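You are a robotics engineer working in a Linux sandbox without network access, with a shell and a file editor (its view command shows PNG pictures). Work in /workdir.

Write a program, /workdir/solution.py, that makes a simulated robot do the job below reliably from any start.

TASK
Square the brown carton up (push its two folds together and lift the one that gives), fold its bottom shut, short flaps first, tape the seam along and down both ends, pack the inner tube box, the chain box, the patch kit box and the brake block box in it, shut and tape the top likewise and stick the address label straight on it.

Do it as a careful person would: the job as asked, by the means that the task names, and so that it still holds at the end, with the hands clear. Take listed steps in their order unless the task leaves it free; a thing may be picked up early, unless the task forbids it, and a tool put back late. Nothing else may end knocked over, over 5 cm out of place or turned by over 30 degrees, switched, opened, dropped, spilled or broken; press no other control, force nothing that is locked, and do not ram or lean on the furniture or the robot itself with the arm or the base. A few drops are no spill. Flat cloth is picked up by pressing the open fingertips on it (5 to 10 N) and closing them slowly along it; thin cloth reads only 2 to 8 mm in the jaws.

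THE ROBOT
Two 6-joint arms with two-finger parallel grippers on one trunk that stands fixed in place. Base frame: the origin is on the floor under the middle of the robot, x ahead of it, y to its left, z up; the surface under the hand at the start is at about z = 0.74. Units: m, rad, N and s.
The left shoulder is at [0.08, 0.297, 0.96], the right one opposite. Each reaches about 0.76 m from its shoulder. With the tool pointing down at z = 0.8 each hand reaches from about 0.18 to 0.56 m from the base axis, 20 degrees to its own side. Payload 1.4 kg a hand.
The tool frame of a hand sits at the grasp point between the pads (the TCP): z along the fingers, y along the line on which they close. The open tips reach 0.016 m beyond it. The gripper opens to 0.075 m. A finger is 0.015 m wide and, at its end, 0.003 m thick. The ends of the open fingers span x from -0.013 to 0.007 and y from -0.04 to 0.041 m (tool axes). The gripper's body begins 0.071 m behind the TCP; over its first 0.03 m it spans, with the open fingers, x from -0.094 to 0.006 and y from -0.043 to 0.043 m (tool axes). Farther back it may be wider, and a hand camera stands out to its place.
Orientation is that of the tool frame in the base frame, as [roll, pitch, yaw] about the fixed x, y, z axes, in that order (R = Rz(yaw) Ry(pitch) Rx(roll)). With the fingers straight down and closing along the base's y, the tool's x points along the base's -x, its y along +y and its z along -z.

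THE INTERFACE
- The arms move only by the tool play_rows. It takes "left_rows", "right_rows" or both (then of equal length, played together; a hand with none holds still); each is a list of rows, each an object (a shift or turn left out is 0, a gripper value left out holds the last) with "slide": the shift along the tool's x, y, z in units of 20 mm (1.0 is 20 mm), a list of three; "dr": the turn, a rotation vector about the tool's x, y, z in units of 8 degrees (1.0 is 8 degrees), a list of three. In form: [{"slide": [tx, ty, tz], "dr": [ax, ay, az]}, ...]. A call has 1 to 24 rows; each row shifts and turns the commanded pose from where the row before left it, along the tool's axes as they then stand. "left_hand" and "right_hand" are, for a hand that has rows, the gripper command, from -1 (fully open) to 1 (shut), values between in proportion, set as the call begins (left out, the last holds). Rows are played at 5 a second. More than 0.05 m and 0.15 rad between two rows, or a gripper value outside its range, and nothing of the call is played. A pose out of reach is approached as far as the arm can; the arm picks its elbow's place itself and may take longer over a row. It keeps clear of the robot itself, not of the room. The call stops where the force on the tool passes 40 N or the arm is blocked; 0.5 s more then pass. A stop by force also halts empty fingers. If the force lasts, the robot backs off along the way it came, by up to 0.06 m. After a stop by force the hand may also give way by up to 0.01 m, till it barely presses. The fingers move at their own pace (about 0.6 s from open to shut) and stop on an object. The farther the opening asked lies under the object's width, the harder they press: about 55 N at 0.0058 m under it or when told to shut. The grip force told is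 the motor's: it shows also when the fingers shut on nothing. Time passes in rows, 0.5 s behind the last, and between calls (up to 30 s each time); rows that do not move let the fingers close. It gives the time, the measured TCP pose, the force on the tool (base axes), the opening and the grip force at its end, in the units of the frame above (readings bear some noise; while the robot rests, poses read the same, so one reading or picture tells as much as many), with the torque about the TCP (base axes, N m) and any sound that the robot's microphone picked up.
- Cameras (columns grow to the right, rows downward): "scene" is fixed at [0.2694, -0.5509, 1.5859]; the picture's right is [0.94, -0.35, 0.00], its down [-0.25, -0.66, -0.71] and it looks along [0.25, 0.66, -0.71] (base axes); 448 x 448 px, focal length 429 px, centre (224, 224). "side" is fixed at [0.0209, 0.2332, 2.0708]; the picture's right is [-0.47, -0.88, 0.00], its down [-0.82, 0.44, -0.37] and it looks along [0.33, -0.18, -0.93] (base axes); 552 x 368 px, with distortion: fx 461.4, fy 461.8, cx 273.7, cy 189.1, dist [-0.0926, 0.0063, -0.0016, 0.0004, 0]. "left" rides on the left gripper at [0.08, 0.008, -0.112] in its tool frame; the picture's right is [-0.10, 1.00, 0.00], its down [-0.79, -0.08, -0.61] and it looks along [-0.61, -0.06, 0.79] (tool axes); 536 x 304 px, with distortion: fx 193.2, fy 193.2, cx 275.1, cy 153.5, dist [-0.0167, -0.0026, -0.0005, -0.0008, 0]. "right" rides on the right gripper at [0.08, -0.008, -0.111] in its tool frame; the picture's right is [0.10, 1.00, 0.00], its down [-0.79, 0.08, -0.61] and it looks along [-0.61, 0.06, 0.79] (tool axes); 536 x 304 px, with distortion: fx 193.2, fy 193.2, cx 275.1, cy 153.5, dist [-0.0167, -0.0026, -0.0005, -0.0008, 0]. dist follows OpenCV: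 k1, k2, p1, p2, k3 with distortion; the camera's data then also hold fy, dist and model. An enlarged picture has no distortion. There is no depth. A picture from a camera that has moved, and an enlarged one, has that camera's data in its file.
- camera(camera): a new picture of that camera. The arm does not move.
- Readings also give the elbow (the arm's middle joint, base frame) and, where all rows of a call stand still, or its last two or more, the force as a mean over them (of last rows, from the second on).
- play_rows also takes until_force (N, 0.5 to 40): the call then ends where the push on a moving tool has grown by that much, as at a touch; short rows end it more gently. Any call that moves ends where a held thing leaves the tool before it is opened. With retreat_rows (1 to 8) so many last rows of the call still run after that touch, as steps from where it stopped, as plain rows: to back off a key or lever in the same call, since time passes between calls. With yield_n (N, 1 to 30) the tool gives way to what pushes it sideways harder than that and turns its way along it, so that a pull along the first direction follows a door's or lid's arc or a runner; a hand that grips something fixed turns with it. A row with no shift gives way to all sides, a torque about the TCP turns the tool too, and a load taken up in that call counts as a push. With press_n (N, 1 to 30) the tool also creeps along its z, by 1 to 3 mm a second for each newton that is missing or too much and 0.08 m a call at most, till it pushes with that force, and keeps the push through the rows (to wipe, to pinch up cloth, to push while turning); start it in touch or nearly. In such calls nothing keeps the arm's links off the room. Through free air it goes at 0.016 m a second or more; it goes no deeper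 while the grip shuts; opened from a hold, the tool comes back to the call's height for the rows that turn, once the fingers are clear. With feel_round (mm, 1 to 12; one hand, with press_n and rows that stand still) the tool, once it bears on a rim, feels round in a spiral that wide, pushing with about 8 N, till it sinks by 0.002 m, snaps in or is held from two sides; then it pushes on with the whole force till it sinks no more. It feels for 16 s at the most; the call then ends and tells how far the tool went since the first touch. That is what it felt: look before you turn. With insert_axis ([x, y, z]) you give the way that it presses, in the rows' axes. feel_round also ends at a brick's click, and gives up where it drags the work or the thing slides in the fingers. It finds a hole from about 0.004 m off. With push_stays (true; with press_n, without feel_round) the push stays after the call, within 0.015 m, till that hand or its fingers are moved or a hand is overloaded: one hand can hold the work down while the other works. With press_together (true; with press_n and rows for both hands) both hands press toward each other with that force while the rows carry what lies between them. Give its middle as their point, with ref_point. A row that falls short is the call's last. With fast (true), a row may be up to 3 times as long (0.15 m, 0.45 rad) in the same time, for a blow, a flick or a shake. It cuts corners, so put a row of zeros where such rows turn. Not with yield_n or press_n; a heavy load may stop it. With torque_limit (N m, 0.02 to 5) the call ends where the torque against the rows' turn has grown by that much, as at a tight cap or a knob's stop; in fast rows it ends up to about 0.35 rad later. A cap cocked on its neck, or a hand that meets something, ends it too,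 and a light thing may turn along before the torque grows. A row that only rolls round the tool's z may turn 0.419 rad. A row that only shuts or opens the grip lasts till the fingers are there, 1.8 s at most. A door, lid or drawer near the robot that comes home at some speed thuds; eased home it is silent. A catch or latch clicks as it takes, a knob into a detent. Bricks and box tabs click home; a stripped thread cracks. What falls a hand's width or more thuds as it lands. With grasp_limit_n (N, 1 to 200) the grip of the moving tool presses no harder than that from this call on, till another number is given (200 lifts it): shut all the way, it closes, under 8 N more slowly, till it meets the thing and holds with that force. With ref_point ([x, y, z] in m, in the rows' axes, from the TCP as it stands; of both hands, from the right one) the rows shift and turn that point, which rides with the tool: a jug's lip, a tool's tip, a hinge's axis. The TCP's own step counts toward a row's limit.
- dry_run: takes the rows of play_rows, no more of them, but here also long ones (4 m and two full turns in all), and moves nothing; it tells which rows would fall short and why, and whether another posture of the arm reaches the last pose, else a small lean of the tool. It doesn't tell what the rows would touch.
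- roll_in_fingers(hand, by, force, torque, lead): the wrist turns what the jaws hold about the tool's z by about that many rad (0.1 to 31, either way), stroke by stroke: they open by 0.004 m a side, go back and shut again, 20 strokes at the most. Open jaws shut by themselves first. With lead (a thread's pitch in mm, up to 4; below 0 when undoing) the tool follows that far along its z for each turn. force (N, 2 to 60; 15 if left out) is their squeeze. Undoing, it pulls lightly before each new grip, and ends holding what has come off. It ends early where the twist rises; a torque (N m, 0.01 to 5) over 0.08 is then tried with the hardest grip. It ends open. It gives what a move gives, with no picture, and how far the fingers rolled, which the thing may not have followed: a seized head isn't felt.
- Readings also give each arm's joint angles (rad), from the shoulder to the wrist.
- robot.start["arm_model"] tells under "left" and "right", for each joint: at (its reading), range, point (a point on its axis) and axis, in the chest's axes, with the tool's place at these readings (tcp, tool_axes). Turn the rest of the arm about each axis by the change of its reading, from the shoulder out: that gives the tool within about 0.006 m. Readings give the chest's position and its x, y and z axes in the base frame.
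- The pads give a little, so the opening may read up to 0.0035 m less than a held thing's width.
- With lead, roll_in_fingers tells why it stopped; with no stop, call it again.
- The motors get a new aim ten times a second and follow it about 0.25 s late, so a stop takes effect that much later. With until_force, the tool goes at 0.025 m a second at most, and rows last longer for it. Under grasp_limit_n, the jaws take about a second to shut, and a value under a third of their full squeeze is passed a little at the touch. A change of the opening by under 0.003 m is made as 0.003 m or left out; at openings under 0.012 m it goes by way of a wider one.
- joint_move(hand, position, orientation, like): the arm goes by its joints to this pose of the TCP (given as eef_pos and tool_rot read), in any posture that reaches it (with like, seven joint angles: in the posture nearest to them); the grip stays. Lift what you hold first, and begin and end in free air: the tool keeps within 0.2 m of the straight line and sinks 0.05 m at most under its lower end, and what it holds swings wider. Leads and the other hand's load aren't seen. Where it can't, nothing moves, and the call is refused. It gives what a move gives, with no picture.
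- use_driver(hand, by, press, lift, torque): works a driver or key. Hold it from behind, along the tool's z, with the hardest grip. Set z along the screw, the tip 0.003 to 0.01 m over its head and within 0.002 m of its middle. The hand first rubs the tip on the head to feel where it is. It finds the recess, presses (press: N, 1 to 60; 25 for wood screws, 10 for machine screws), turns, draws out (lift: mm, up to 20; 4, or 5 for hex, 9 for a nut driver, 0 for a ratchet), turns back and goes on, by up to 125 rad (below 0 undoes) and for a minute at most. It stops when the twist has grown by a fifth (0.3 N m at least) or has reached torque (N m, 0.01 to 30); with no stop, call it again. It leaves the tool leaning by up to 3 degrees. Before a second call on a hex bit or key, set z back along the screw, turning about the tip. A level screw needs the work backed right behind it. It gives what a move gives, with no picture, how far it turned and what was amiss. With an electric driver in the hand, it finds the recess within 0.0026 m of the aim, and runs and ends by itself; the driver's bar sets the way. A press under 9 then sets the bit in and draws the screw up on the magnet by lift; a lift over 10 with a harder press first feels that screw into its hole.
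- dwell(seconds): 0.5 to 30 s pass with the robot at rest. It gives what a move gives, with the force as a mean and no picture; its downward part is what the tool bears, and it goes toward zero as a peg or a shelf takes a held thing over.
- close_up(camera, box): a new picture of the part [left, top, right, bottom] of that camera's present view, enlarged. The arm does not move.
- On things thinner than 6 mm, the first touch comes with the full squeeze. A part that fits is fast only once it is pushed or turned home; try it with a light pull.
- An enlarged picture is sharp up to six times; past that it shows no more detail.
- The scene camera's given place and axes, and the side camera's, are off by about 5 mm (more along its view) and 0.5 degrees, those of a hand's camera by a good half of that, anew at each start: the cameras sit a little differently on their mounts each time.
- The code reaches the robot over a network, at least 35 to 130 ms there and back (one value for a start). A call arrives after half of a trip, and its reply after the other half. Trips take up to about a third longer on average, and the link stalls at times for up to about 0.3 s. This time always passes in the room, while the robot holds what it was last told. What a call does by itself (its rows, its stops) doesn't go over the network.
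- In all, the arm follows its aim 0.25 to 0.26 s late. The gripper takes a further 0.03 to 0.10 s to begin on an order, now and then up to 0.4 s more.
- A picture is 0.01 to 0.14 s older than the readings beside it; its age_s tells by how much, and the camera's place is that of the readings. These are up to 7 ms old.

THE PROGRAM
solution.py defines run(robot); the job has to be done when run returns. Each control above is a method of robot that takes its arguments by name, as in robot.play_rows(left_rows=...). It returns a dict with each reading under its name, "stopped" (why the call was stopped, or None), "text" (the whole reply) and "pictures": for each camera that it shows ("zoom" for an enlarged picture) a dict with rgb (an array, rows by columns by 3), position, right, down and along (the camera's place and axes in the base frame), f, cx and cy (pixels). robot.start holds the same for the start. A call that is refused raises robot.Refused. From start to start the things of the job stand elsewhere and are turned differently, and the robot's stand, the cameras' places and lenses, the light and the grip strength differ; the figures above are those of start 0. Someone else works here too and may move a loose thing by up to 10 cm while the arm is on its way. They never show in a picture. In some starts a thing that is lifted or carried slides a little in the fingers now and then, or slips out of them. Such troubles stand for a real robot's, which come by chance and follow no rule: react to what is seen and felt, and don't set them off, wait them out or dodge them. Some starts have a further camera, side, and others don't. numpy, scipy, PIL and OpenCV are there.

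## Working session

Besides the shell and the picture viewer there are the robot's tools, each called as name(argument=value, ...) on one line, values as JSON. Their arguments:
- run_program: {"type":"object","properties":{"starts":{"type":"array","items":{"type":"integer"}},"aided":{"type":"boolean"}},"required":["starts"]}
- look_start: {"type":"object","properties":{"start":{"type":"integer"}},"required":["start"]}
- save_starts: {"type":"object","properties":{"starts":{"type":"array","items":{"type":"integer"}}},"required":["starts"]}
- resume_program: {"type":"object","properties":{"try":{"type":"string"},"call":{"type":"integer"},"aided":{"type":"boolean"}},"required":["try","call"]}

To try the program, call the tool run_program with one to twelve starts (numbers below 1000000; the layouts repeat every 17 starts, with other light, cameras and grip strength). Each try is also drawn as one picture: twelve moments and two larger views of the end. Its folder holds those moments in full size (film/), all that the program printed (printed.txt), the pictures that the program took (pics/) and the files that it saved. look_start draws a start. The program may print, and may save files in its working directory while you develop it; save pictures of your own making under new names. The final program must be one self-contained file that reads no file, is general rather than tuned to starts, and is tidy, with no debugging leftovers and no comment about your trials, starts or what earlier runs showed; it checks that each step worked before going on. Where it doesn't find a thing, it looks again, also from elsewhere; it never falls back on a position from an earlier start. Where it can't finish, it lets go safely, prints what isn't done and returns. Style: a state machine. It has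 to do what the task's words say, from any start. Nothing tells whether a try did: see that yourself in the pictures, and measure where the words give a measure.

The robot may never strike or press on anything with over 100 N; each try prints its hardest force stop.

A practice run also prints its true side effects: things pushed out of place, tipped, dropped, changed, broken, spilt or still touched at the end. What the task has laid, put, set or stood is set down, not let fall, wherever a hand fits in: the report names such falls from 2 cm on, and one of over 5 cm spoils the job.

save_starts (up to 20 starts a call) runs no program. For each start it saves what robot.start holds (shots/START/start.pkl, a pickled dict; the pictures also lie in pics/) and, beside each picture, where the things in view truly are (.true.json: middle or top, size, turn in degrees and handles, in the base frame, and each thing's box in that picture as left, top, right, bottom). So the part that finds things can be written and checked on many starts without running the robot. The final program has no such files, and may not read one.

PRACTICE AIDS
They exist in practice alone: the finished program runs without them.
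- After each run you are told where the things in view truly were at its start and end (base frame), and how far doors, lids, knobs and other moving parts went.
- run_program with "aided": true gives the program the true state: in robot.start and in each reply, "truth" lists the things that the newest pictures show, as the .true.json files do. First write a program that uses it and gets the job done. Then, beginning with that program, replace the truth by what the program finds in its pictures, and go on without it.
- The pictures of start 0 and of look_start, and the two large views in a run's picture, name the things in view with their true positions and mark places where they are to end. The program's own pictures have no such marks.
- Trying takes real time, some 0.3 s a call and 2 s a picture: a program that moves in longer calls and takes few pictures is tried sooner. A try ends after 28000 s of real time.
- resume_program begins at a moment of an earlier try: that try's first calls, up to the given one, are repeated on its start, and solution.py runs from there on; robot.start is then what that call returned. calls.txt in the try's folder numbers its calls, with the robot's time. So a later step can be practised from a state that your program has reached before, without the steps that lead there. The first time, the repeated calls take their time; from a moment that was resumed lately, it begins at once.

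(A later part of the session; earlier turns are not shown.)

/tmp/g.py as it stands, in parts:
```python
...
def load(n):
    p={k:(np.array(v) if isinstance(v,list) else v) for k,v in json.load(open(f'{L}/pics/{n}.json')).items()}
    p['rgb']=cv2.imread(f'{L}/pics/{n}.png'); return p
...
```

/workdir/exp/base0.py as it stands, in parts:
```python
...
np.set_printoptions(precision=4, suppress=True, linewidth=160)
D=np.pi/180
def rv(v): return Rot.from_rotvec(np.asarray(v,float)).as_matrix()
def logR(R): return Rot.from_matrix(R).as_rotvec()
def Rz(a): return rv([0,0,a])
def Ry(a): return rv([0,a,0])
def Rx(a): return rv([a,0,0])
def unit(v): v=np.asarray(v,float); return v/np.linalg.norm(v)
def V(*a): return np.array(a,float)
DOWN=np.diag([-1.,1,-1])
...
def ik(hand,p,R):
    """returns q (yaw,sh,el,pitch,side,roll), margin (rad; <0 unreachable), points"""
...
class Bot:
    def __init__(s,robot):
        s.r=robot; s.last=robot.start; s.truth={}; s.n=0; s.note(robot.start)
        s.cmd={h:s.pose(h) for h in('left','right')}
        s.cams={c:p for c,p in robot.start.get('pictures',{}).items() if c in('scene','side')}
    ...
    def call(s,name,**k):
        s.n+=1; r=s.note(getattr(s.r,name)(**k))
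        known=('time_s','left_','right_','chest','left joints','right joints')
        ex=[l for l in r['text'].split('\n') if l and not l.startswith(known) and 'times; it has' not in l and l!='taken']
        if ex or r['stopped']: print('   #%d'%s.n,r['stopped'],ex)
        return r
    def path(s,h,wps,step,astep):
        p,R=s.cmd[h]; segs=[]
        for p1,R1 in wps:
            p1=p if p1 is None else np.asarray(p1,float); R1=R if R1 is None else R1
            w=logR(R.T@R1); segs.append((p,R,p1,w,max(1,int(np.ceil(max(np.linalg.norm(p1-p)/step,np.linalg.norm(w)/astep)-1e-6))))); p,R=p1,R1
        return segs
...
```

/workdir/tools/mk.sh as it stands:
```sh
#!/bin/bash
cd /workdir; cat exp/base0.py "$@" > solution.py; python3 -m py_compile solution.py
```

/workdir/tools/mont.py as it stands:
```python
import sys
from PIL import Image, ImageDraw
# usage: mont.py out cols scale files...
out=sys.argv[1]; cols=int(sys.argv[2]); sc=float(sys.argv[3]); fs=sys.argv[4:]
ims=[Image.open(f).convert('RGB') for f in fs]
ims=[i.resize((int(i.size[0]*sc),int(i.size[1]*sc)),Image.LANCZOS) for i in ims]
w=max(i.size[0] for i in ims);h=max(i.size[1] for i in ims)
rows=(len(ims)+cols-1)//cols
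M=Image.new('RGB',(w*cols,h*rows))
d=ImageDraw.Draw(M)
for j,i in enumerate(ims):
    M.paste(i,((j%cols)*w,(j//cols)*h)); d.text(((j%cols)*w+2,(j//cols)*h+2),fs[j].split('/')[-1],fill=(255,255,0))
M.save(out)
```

run_program(starts=[3,8,14], aided=true)

```text
start 3: the program ran to its end; ended at 136 s after 186 calls; force stops 1, the hardest at 133 N; side effects: none; picture: runs/005_start3/film.png
truly, at the start (base frame, m): brown carton middle [0.45, -0.09, 0.742], turned -90.0 degrees; inner tube box middle [0.461, 0.283, 0.761], turned -176.0 degrees; brown carton inside top [0.405, -0.09, 0.823], turned -90.0 degrees; chain box middle [0.363, 0.169, 0.755], turned -29.0 degrees; patch kit box middle [0.5, 0.062, 0.752], turned 15.0 degrees; brake block box middle [0.51, 0.15, 0.755], turned -72.0 degrees; address label middle [0.625, 0.14, 0.815], turned -90.0 degrees; brown carton left bottom flap middle [0.363, -0.06, 0.748], turned to 0.0 degrees (shut 90.0, open 0.0); brown carton front bottom flap middle [0.359, -0.09, 0.742], turned to 0.0 degrees (shut 90.0, open 0.0); brown carton left wall middle [0.45, -0.06, 0.748], turned to 2.0 degrees (shut 90.0, open 0.0); brown carton back bottom flap middle [0.359, -0.25, 0.751], turned to 0.0 degrees (shut 90.0, open 0.0); brown carton right bottom flap middle [0.363, -0.28, 0.745], turned to -0.0 degrees (shut 90.0, open 0.0); brown carton back wall middle [0.45, -0.25, 0.751], turned to 178.0 degrees (shut 90.0, open 0.0); brown carton right wall middle [0.45, -0.28, 0.745], turned to 2.0 degrees (shut 90.0, open 0.0); brown carton left top flap middle [0.537, -0.06, 0.748], turned to 0.0 degrees (shut 90.0, open 0.0); brown carton front top flap middle [0.541, -0.09, 0.742], turned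 to 0.0 degrees (shut 90.0, open 0.0)
truly, at the end (base frame, m): brown carton middle [0.45, -0.09, 0.742], turned -90.0 degrees; inner tube box middle [0.461, 0.283, 0.761], turned -176.0 degrees; brown carton inside top [0.405, -0.09, 0.823], turned -90.0 degrees; patch kit box middle [0.5, 0.062, 0.752], turned 15.0 degrees; brake block box middle [0.51, 0.15, 0.755], turned -72.0 degrees; address label middle [0.625, 0.14, 0.815], turned -90.0 degrees; label feeder middle [0.651, 0.14, 0.777], turned -90.0 degrees; brown carton right bottom flap middle [0.363, -0.28, 0.745], turned to -0.0 degrees (shut 90.0, open 0.0); red tape gun middle [0.499, -0.483, 0.769], turned 5.0 degrees; brown carton back bottom flap middle [0.359, -0.25, 0.751], turned to 0.0 degrees (shut 90.0, open 0.0); brown carton right wall middle [0.45, -0.28, 0.745], turned to 2.0 degrees (shut 90.0, open 0.0); brown carton back wall middle [0.45, -0.25, 0.751], turned to 178.0 degrees (shut 90.0, open 0.0)
truly, parts that move: brown carton left bottom flap turns from 90 (shut) to 0 (open) degrees: 0 at the start, 0 to 0 on the way, 0 at the end; brown carton front bottom flap turns from 90 (shut) to 0 (open) degrees: 0 at the start, 0 to 0 on the way, 0 at the end; brown carton left wall turns from 90 (shut) to 0 (open) degrees: 2 at the start, 2 to 2 on the way, 2 at the end; brown carton back bottom flap turns from 90 (shut) to 0 (open) degrees: 0 at the start, 0 to 0 on the way, 0 at the end; brown carton right bottom flap turns from 90 (shut) to 0 (open) degrees: -0 at the start, -0 to -0 on the way, -0 at the end; brown carton back wall turns from 90 (shut) to 0 (open) degrees: 178 at the start, 178 to 178 on the way, 178 at the end; brown carton right wall turns from 90 (shut) to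 0 (open) degrees: 2 at the start, 2 to 2 on the way, 2 at the end; brown carton left top flap turns from 90 (shut) to 0 (open) degrees: 0 at the start, 0 to 0 on the way, 0 at the end
: 1, the hardest at 133 N']
   #139 None ['stops so far: 1, the hardest at 133 N']
   #141 None ['stops so far: 1, the hardest at 133 N']
   #142 None ['stops so far: 1, the hardest at 133 N']
   #144 None ['stops so far: 1, the hardest at 133 N']
   #145 None ['stops so far: 1, the hardest at 133 N']
#145  l p [ 0.3323 -0.0956  0.9468] err mm [ 0.   1.7 -2.8] deg [0.6 0.3 0.5] F [0.2, 0.1, -1.6] w 0.0739 0.1
   #147 None ['stops so far: 1, the hardest at 133 N']
   #148 None ['stops so far: 1, the hardest at 133 N']
   #150 None ['stops so far: 1, the hardest at 133 N']
   #151 None ['stops so far: 1, the hardest at 133 N']
   #153 None ['stops so far: 1, the hardest at 133 N']
   #154 None ['stops so far: 1, the hardest at 133 N']
   #156 None ['stops so far: 1, the hardest at 133 N']
   #157 None ['stops so far: 1, the hardest at 133 N']
   #159 None ['stops so far: 1, the hardest at 133 N']
   #160 None ['stops so far: 1, the hardest at 133 N']
   #162 None ['stops so far: 1, the hardest at 133 N']
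   #163 None ['stops so far: 1, the hardest at 133 N']
#163  l p [ 0.3289 -0.0349  0.9312] err mm [ 1.1 -1.6  0.6] deg [-0.5 -0.4 -0.6] F [4.2, -2.8, -0.8] w 0.0739 0.0
   #165 None ['stops so far: 1, the hardest at 133 N']
   #166 None ['stops so far: 1, the hardest at 133 N']
   #168 None ['stops so far: 1, the hardest at 133 N']
   #169 None ['stops so far: 1, the hardest at 133 N']
   #171 None ['stops so far: 1, the hardest at 133 N']
   #172 None ['stops so far: 1, the hardest at 133 N']
   #174 None ['stops so far: 1, the hardest at 133 N']
   #175 None ['stops so far: 1, the hardest at 133 N']
   #177 None ['stops so far: 1, the hardest at 133 N']
   #178 None ['stops so far: 1, the hardest at 133 N']
   #180 None ['stops so far: 1, the hardest at 133 N']
   #181 None ['stops so far: 1, the hardest at 133 N']
#181  l p [0.3953 0.0501 0.8813] err mm [-0.   1.7 -2.9] deg [0.6 0.8 0.6] F [5.4, -0.9, -2.0] w 0.0739 0.0
   #183 stopped (left hand): the arm was blocked (forearm on something outside); the commanded pose is now the measured one ['the left forearm leant on something, up to 56 N', 'hardest press of base, trunk or arm so far: 50 N', 'stops so far: 2, the hardest at 133 N', 'stopped (left hand): the arm was blocked (forearm on something outside); the commanded pose is now the measured one']
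   #184 None ['the left forearm leant on something, up to 8 N', 'hardest press of base, trunk or arm so far: 50 N', 'stops so far: 2, the hardest at 133 N']

start 8: the program ran to its end; ended at 142 s after 186 calls; force stops 2, the hardest at 79 N; side effects: none; picture: runs/005_start8/film.png
truly, at the start (base frame, m): brown carton middle [0.4, -0.04, 0.742], turned -90.0 degrees; inner tube box middle [0.32, 0.155, 0.761], turned 2.0 degrees; brown carton inside top [0.355, -0.04, 0.823], turned -90.0 degrees; chain box middle [0.34, 0.314, 0.755], turned 165.0 degrees; patch kit box middle [0.45, 0.15, 0.752], turned -93.0 degrees; brake block box middle [0.573, 0.039, 0.755], turned -144.0 degrees; address label middle [0.575, 0.19, 0.815], turned -90.0 degrees; brown carton front bottom flap middle [0.309, -0.04, 0.742], turned to 0.0 degrees (shut 90.0, open 0.0); brown carton left bottom flap middle [0.313, -0.01, 0.748], turned to 0.0 degrees (shut 90.0, open 0.0); brown carton left wall middle [0.4, -0.01, 0.748], turned to 2.0 degrees (shut 90.0, open 0.0); brown carton back bottom flap middle [0.309, -0.2, 0.751], turned to 0.0 degrees (shut 90.0, open 0.0); label feeder middle [0.601, 0.19, 0.777], turned -90.0 degrees; brown carton right bottom flap middle [0.312, -0.23, 0.745], turned to -0.0 degrees (shut 90.0, open 0.0); brown carton left top flap middle [0.487, -0.01, 0.748], turned to 0.0 degrees (shut 90.0, open 0.0); brown carton back wall middle [0.4, -0.2, 0.751], turned to 178.0 degrees (shut 90.0, open 0.0); brown carton right wall middle [0.4, -0.23, 0.745], turned to 2.0 degrees (shut 90.0, open 0.0)
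truly, at the end (base frame, m): brown carton middle [0.4, -0.04, 0.742], turned -90.0 degrees; inner tube box middle [0.32, 0.155, 0.761], turned 2.0 degrees; brown carton inside top [0.355, -0.04, 0.823], turned -90.0 degrees; chain box middle [0.34, 0.314, 0.755], turned 165.0 degrees; patch kit box middle [0.45, 0.15, 0.752], turned -93.0 degrees; brake block box middle [0.573, 0.039, 0.755], turned -144.0 degrees; address label middle [0.575, 0.19, 0.815], turned -90.0 degrees; label feeder middle [0.601, 0.19, 0.777], turned -90.0 degrees; red tape gun middle [0.448, -0.433, 0.769], turned 5.0 degrees; brown carton back bottom flap middle [0.309, -0.2, 0.751], turned to 0.0 degrees (shut 90.0, open 0.0)
truly, parts that move: brown carton front bottom flap turns from 90 (shut) to 0 (open) degrees: 0 at the start, 0 to 0 on the way, 0 at the end; brown carton left bottom flap turns from 90 (shut) to 0 (open) degrees: 0 at the start, 0 to 0 on the way, 0 at the end; brown carton left wall turns from 90 (shut) to 0 (open) degrees: 2 at the start, 2 to 2 on the way, 2 at the end; brown carton back bottom flap turns from 90 (shut) to 0 (open) degrees: 0 at the start, 0 to 0 on the way, 0 at the end; brown carton right bottom flap turns from 90 (shut) to 0 (open) degrees: -0 at the start, -0 to -0 on the way, -0 at the end; brown carton left top flap turns from 90 (shut) to 0 (open) degrees: 0 at the start, 0 to 0 on the way, 0 at the end; brown carton back wall turns from 90 (shut) to 0 (open) degrees: 178 at the start, 178 to 178 on the way, 178 at the end; brown carton right wall turns from 90 (shut) to 0 (open) degrees: 2 at the start, 2 to 2 on the way, 2 at the end
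 trunk or arm so far: 52 N', 'stops so far: 1, the hardest at 54 N']
   #160 None ['hardest press of base, trunk or arm so far: 52 N', 'stops so far: 1, the hardest at 54 N']
   #162 None ['hardest press of base, trunk or arm so far: 52 N', 'stops so far: 1, the hardest at 54 N']
   #163 None ['hardest press of base, trunk or arm so far: 52 N', 'stops so far: 1, the hardest at 54 N']
#163  l p [ 0.2986 -0.021   0.9414] err mm [-1.1 -1.5 -1.1] deg [-0.3 -0.2 -0.9] F [0.4, 0.5, -3.8] w 0.0704 0.2
   #165 None ['hardest press of base, trunk or arm so far: 52 N', 'stops so far: 1, the hardest at 54 N']
   #166 None ['hardest press of base, trunk or arm so far: 52 N', 'stops so far: 1, the hardest at 54 N']
   #168 None ['hardest press of base, trunk or arm so far: 52 N', 'stops so far: 1, the hardest at 54 N']
   #169 None ['hardest press of base, trunk or arm so far: 52 N', 'stops so far: 1, the hardest at 54 N']
   #171 None ['hardest press of base, trunk or arm so far: 52 N', 'stops so far: 1, the hardest at 54 N']
   #172 None ['hardest press of base, trunk or arm so far: 52 N', 'stops so far: 1, the hardest at 54 N']
   #174 None ['hardest press of base, trunk or arm so far: 52 N', 'stops so far: 1, the hardest at 54 N']
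   #175 None ['hardest press of base, trunk or arm so far: 52 N', 'stops so far: 1, the hardest at 54 N']
   #177 None ['hardest press of base, trunk or arm so far: 52 N', 'stops so far: 1, the hardest at 54 N']
   #178 None ['hardest press of base, trunk or arm so far: 52 N', 'stops so far: 1, the hardest at 54 N']
   #180 None ['hardest press of base, trunk or arm so far: 52 N', 'stops so far: 1, the hardest at 54 N']
   #181 None ['hardest press of base, trunk or arm so far: 52 N', 'stops so far: 1, the hardest at 54 N']
#181  l p [ 0.4181 -0.0081  0.9262] err mm [-1.9 -0.8  2.3] deg [-0.6 -0.  -0.7] F [-9.7, 5.0, -0.9] w 0.0704 0.0
   #183 stopped (left hand): the force on the tool passed its limit at 79 N (the readings are from after the stop); the commanded pose is now the measured one ['the left forearm leant on something, up to 55 N', 'hardest press of base, trunk or arm so far: 52 N', 'stops so far: 2, the hardest at 79 N', 'stopped (left hand): the force on the tool passed its limit at 79 N (the readings are from after the stop); the commanded pose is now the measured one']
   #184 None ['the left forearm leant on something, up to 10 N', 'hardest press of base, trunk or arm so far: 52 N', 'stops so far: 2, the hardest at 79 N']

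start 14: the program ran to its end; ended at 146 s after 186 calls; force stops 1, the hardest at 70 N; side effects: none; picture: runs/005_start14/film.png
truly, at the start (base frame, m): brown carton middle [0.4, -0.04, 0.742], turned -90.0 degrees; inner tube box middle [0.32, 0.155, 0.761], turned 2.0 degrees; brown carton inside top [0.355, -0.04, 0.823], turned -90.0 degrees; chain box middle [0.298, 0.248, 0.755], turned 59.0 degrees; patch kit box middle [0.45, 0.15, 0.752], turned -93.0 degrees; brake block box middle [0.423, 0.265, 0.755], turned -76.0 degrees; address label middle [0.575, 0.19, 0.815], turned -90.0 degrees; brown carton left bottom flap middle [0.313, -0.01, 0.748], turned to 0.0 degrees (shut 90.0, open 0.0); brown carton front bottom flap middle [0.309, -0.04, 0.742], turned to 0.0 degrees (shut 90.0, open 0.0); brown carton back bottom flap middle [0.309, -0.2, 0.751], turned to 0.0 degrees (shut 90.0, open 0.0); brown carton left wall middle [0.4, -0.01, 0.748], turned to 2.0 degrees (shut 90.0, open 0.0); brown carton right bottom flap middle [0.312, -0.23, 0.745], turned to -0.0 degrees (shut 90.0, open 0.0); brown carton back wall middle [0.4, -0.2, 0.751], turned to 178.0 degrees (shut 90.0, open 0.0); brown carton right wall middle [0.4, -0.23, 0.745], turned to 2.0 degrees (shut 90.0, open 0.0); brown carton left top flap middle [0.487, -0.01, 0.748], turned to 0.0 degrees (shut 90.0, open 0.0); brown carton front top flap middle [0.491, -0.04, 0.742], turned to 0.0 degrees (shut 90.0, open 0.0)
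truly, at the end (base frame, m): brown carton middle [0.4, -0.04, 0.742], turned -90.0 degrees; inner tube box middle [0.32, 0.155, 0.761], turned 2.0 degrees; brown carton inside top [0.355, -0.04, 0.823], turned -90.0 degrees; chain box middle [0.298, 0.248, 0.755], turned 59.0 degrees; patch kit box middle [0.45, 0.15, 0.752], turned -93.0 degrees; brake block box middle [0.423, 0.265, 0.755], turned -76.0 degrees; address label middle [0.575, 0.19, 0.815], turned -90.0 degrees; label feeder middle [0.601, 0.19, 0.777], turned -90.0 degrees; red tape gun middle [0.448, -0.433, 0.769], turned 5.0 degrees; brown carton right bottom flap middle [0.312, -0.23, 0.745], turned to -0.0 degrees (shut 90.0, open 0.0); brown carton back bottom flap middle [0.309, -0.2, 0.751], turned to 0.0 degrees (shut 90.0, open 0.0)
truly, parts that move: brown carton left bottom flap turns from 90 (shut) to 0 (open) degrees: 0 at the start, 0 to 0 on the way, 0 at the end; brown carton front bottom flap turns from 90 (shut) to 0 (open) degrees: 0 at the start, 0 to 0 on the way, 0 at the end; brown carton back bottom flap turns from 90 (shut) to 0 (open) degrees: 0 at the start, 0 to 0 on the way, 0 at the end; brown carton left wall turns from 90 (shut) to 0 (open) degrees: 2 at the start, 2 to 2 on the way, 2 at the end; brown carton right bottom flap turns from 90 (shut) to 0 (open) degrees: -0 at the start, -0 to -0 on the way, -0 at the end; brown carton back wall turns from 90 (shut) to 0 (open) degrees: 178 at the start, 178 to 178 on the way, 178 at the end; brown carton right wall turns from 90 (shut) to 0 (open) degrees: 2 at the start, 2 to 2 on the way, 2 at the end; brown carton left top flap turns from 90 (shut) to 0 (open) degrees: 0 at the start, 0 to 0 on the way, 0 at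 the end
nk or arm so far: 64 N', 'stops so far: 1']
   #154 None ['hardest press of base, trunk or arm so far: 64 N', 'stops so far: 1']
   #156 None ['hardest press of base, trunk or arm so far: 64 N', 'stops so far: 1']
   #157 None ['hardest press of base, trunk or arm so far: 64 N', 'stops so far: 1']
   #159 None ['hardest press of base, trunk or arm so far: 64 N', 'stops so far: 1']
   #160 None ['hardest press of base, trunk or arm so far: 64 N', 'stops so far: 1']
   #162 None ['hardest press of base, trunk or arm so far: 64 N', 'stops so far: 1']
   #163 None ['hardest press of base, trunk or arm so far: 64 N', 'stops so far: 1']
#163  l p [ 0.2992 -0.0205  0.9422] err mm [-0.5 -1.  -0.3] deg [-0.1 -0.2 -0.7] F [-1.7, 1.3, -3.0] w 0.0749 0.1
   #165 None ['hardest press of base, trunk or arm so far: 64 N', 'stops so far: 1']
   #166 None ['hardest press of base, trunk or arm so far: 64 N', 'stops so far: 1']
   #168 None ['hardest press of base, trunk or arm so far: 64 N', 'stops so far: 1']
   #169 None ['hardest press of base, trunk or arm so far: 64 N', 'stops so far: 1']
   #171 None ['hardest press of base, trunk or arm so far: 64 N', 'stops so far: 1']
   #172 None ['hardest press of base, trunk or arm so far: 64 N', 'stops so far: 1']
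   #174 None ['hardest press of base, trunk or arm so far: 64 N', 'stops so far: 1']
   #175 None ['hardest press of base, trunk or arm so far: 64 N', 'stops so far: 1']
   #177 None ['hardest press of base, trunk or arm so far: 64 N', 'stops so far: 1']
   #178 None ['hardest press of base, trunk or arm so far: 64 N', 'stops so far: 1']
   #180 None ['hardest press of base, trunk or arm so far: 64 N', 'stops so far: 1']
   #181 None ['hardest press of base, trunk or arm so far: 64 N', 'stops so far: 1']
#181  l p [ 0.419  -0.0073  0.9266] err mm [-1.  -0.   2.7] deg [-0.7 -0.  -0.7] F [-9.6, 3.7, -0.7] w 0.0749 0.0
   #183 stopped (left hand): the force on the tool passed its limit at 70 N (the readings are from after the stop); the commanded pose is now the measured one ['the left forearm leant on something, up to 43 N', 'hardest press of base, trunk or arm so far: 64 N', 'stops so far: 2, the hardest at 70 N', 'stopped (left hand): the force on the tool passed its limit at 70 N (the readings are from after the stop); the commanded pose is now the measured one']
   #184 None ['the left forearm leant on something, up to 8 N', 'hardest press of base, trunk or arm so far: 64 N', 'stops so far: 2, the hardest at 70 N']
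```

```bash
cd /workdir; grep -h -m2 "stopped" runs/005_start*/printed.txt | cut -c1-260; grep park runs/005_start3/printed.txt; python3 - <<'E'
import pickle,sys
sys.path.insert(0,'exp')
from base0 import *
for s in (3,8):
    data,z,truth,am=pickle.load(open(f'runs/005_start{s}/cal.pkl','rb'))
    for i in (28,29,30,31,32,36,37,38,39,58,59):
        h,p,r,c=data[i]; print(s,i,h,r[h+'_eef_pos'],c[0],r[h+'_joint angles'],ik(h,*c)[0].round(2))
E
python3 tools/mont.py view/a.png 4 0.8 runs/005_start3/film/0[5-9]* runs/005_start3/film/1*
```

```text
   #1 stopped (left hand): the arm was blocked (forearm on something outside); the commanded pose is now the measured one ['the left forearm leant on something, up to 65 N', 'hardest press of base, trunk or arm so far: 64 N', 'stops so far: 1', 'stopped (left 
   #183 stopped (left hand): the force on the tool passed its limit at 70 N (the readings are from after the stop); the commanded pose is now the measured one ['the left forearm leant on something, up to 43 N', 'hardest press of base, trunk or arm so far: 64 N
   #1 stopped (left hand): the force on the tool passed its limit at 133 N (the readings are from after the stop); the commanded pose is now the measured one ['stops so far: 1, the hardest at 133 N', 'stopped (left hand): the force on the tool passed its limit
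   #183 stopped (left hand): the arm was blocked (forearm on something outside); the commanded pose is now the measured one ['the left forearm leant on something, up to 56 N', 'hardest press of base, trunk or arm so far: 50 N', 'stops so far: 2, the hardest at
   #1 stopped (left hand): the force on the tool passed its limit at 54 N (the readings are from after the stop); the commanded pose is now the measured one ['the left forearm leant on something, up to 53 N', 'hardest press of base, trunk or arm so far: 52 N',
   #183 stopped (left hand): the force on the tool passed its limit at 79 N (the readings are from after the stop); the commanded pose is now the measured one ['the left forearm leant on something, up to 55 N', 'hardest press of base, trunk or arm so far: 52 N
#1 park l p [0.356  0.3491 0.9676] err mm [ 106.  -150.9  -12.4] deg [ -1.2  -2.2 -23.4] F [0.0, -0.2, 1.8] w 0.0739 0.1
#92 park r p [ 0.2536 -0.5059  0.9791] err mm [ 3.6 -5.9 -0.9] deg [-1.8 -0.7 -0.8] F [-3.9, 3.8, -2.3] w 0.075 0.1
3 28 right [0.3663, -0.0845, 0.8897] [ 0.3665 -0.0866  0.8931] [0.831, 0.651, 0.0, 1.414, 1.175, 2.215, 0.569] [ 0.83  0.65  1.42  1.18 -0.66  0.56]
3 29 right [0.3602, -0.1878, 0.8804] [ 0.3617 -0.1868  0.8818] [0.349, -0.063, 0.0, 2.356, 0.291, 1.662, 0.417] [ 0.35 -0.07  2.36  0.28 -0.08  0.4 ]
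3 30 left [0.4559, 0.1048, 0.9077] [0.4556 0.1043 0.9088] [0.122, 0.951, 0.0, 1.093, 1.227, 0.52, 0.059] [-0.12  0.96  1.09  1.24 -1.06 -0.05]
3 31 left [0.4691, -0.0187, 0.8858] [ 0.4713 -0.0175  0.883 ] [0.443, 1.086, 0.0, 0.709, 1.131, 0.773, -0.223] [-0.44  1.09  0.71  1.12 -0.79  0.23]
3 32 left [0.3818, -0.1061, 0.8755] [ 0.3843 -0.1071  0.8782] [0.869, 0.627, 0.0, 1.494, 0.431, 1.614, 0.564] [-0.87  0.62  1.49  0.43  0.05 -0.57]
3 36 left [0.4447, -0.0335, 0.8807] [ 0.4429 -0.0341  0.8808] [0.443, 0.796, 0.0, 1.389, 0.538, 0.85, 0.929] [-0.44  0.8   1.39  0.54 -0.74 -0.94]
3 37 left [0.4355, -0.0267, 0.9124] [ 0.4354 -0.0264  0.9148] [0.463, 0.761, 0.0, 1.257, 0.778, 0.909, 0.726] [-0.46  0.75  1.25  0.78 -0.65 -0.72]
3 38 left [0.4085, -0.0502, 0.9586] [ 0.4083 -0.0486  0.9597] [0.571, 0.609, 0.0, 1.274, 0.869, 1.127, 1.086] [-0.57  0.6   1.28  0.87 -0.43 -1.1 ]
3 39 left [0.4313, -0.0513, 0.9824] [ 0.43   -0.0516  0.9816] [0.531, 0.698, 0.0, 1.059, 1.073, 1.094, 1.436] [-0.53  0.7   1.06  1.08 -0.49 -1.45]
3 58 left [0.3958, -0.0608, 0.8765] [ 0.3961 -0.0626  0.8799] [0.723, 0.527, 0.0, 1.688, 0.281, 1.319, 0.159] [-0.72  0.52  1.69  0.27 -0.26 -0.15]
3 59 left [0.3953, 0.0501, 0.8813] [0.3953 0.0484 0.8842] [0.408, 0.328, 0.0, 2.039, 0.159, 0.867, -0.332] [-0.41  0.32  2.04  0.15 -0.71  0.34]
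8 28 right [0.264, -0.2723, 0.9959] [ 0.266  -0.2708  0.9963] [0.087, -0.623, 0.0, 2.238, 1.07, 1.276, -1.164] [ 0.09 -0.63  2.24  1.06  0.3  -1.17]
8 29 right [0.3311, -0.2865, 1.008] [ 0.3306 -0.2845  1.009 ] [-0.197, 0.143, 0.0, 1.616, 1.41, 1.051, -0.435] [-0.2   0.15  1.61  1.42  0.53 -0.43]
8 30 left [0.4045, 0.1553, 0.9083] [0.4056 0.1543 0.9088] [0.017, 0.78, 0.0, 1.415, 1.258, 0.546, -0.145] [-0.02  0.79  1.41  1.26 -1.04  0.16]
8 31 left [0.4189, 0.0313, 0.8823] [0.4213 0.0325 0.883 ] [0.391, 0.754, 0.0, 1.33, 0.895, 0.759, -0.295] [-0.39  0.75  1.32  0.9  -0.8   0.31]
8 32 left [0.3765, 0.0571, 0.9853] [0.3761 0.0596 0.9862] [0.51, 0.379, 0.0, 1.381, 1.103, 1.11, -0.429] [-0.51  0.38  1.38  1.11 -0.45  0.44]
8 36 left [0.3465, -0.0102, 0.8776] [ 0.3461 -0.0126  0.8799] [0.71, 0.286, 0.0, 2.033, 0.182, 1.314, 0.133] [-0.71  0.28  2.04  0.17 -0.27 -0.14]
8 37 left [0.368, 0.0253, 0.8811] [0.3668 0.0241 0.8816] [0.44, 0.387, 0.0, 1.998, 0.227, 0.92, 0.501] [-0.44  0.39  2.    0.23 -0.66 -0.51]
8 38 left [0.3142, 0.0457, 0.959] [0.3134 0.0483 0.958 ] [0.529, 0.031, 0.0, 2.019, 0.564, 1.122, 0.497] [-0.53  0.03  2.02  0.57 -0.44 -0.49]
8 39 left [0.3868, 0.025, 0.9141] [0.3854 0.0236 0.9148] [0.41, 0.497, 0.0, 1.663, 0.66, 0.918, 0.644] [-0.41  0.5   1.66  0.67 -0.67 -0.65]
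8 58 left [0.4491, 0.0515, 0.9153] [0.4471 0.0504 0.9189] [0.4, 0.843, 0.0, 0.942, 1.312, 0.881, -0.991] [-0.4   0.84  0.94  1.32 -0.7   0.98]
8 59 left [0.4181, -0.0081, 0.9262] [ 0.42   -0.0073  0.9239] [0.489, 0.915, 0.0, 0.845, 1.278, 0.983, 0.326] [-0.49  0.92  0.84  1.27 -0.58 -0.34]
```

View /workdir/view/a.png

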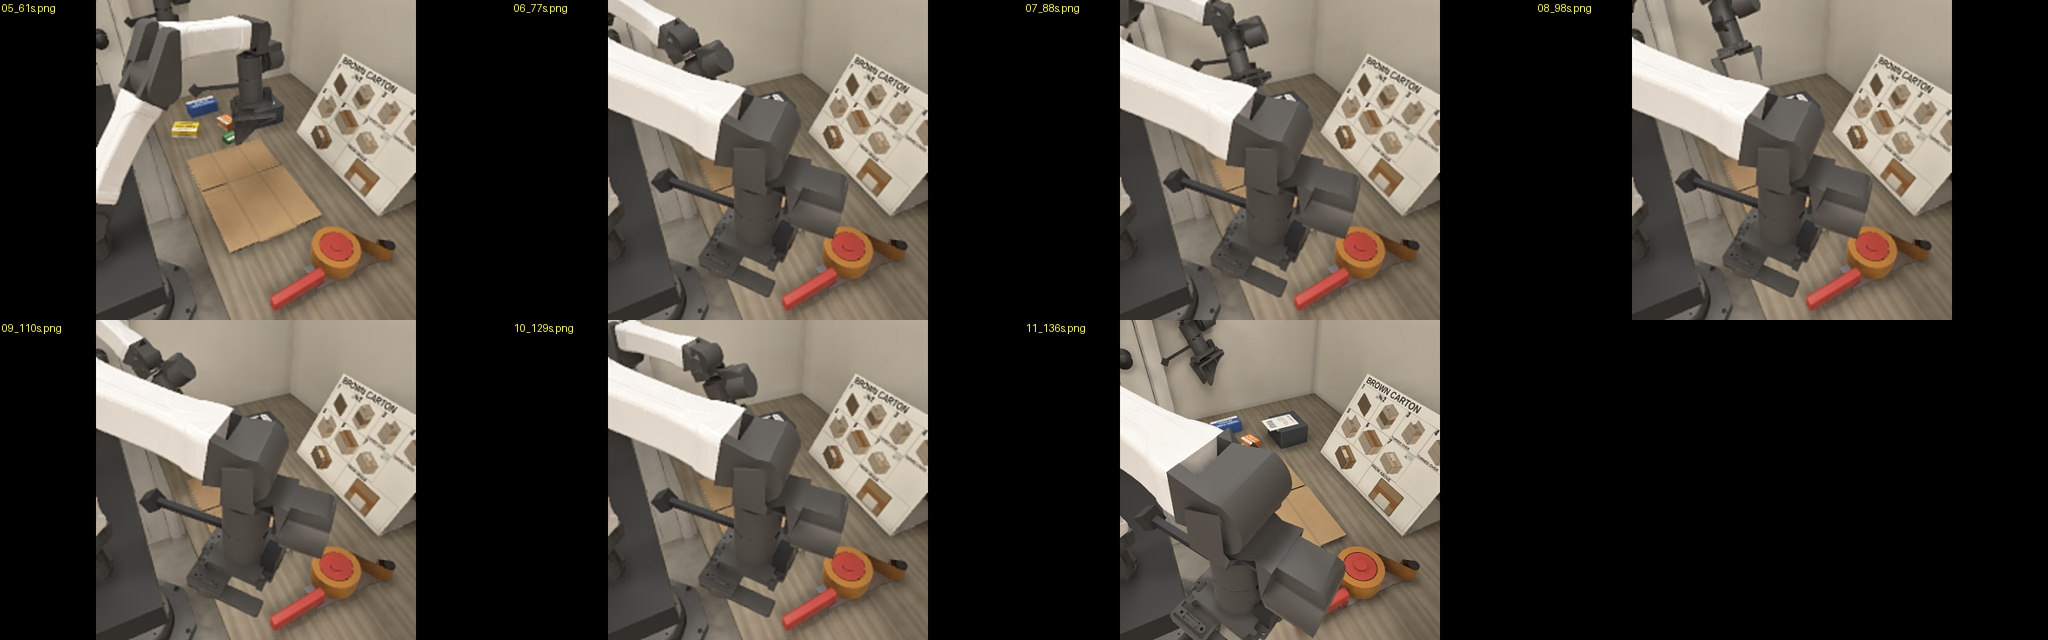

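```bash
cd /workdir
python3 - <<'E'
import re
s=open('exp/base0.py').read()
s=s.replace("D=np.pi/180\n","""D=np.pi/180
import builtins
def print(*a):
    if LOG[0]:
        with open('log.txt','a') as f: builtins.print(*a,file=f)
    else: builtins.print(*a)
LOG=[False]
""",1).replace("s.r=robot; s.last","LOG[0]=True; s.r=robot; s.last").replace("'left joints','right joints')","'left joints','right joints','stops so far','hardest press','stopped')")
open('exp/base0.py','w').write(s)
import pickle,numpy as np
from PIL import Image
data,z,truth,am=pickle.load(open('runs/005_start8/cal.pkl','rb'))
ims=[d[1]['rgb'] for d in data]
R=np.array(ims[:30]); L=np.array(ims[30:])
row=[np.percentile(R,85,axis=0).astype(np.uint8),np.percentile(L,85,axis=0).astype(np.uint8),ims[3]]
Image.fromarray(np.vstack([np.hstack(row),np.hstack([ims[10],ims[20],ims[40]])])).save('view/a.png')
Image.fromarray(z[1]['rgb']).resize((1380,920),Image.LANCZOS).save('view/b.png')
for k,v in truth.items():
    if 'feeder' in k or 'gun' in k: print(v)
E
```

```text
{'name': 'label feeder', 'centre': [0.601, 0.19, 0.777], 'size': [0.12, 0.118, 0.075], 'yaw': -90.0, 'tilt': 0, 'foot_top_z': [0.74, 0.815]}
{'name': 'red tape gun', 'centre': [0.448, -0.433, 0.769], 'size': [0.307, 0.125, 0.058], 'yaw': 5.0, 'tilt': 0, 'foot_top_z': [0.74, 0.798], 'handles': [[0.357, -0.458, 0.769]]}
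```

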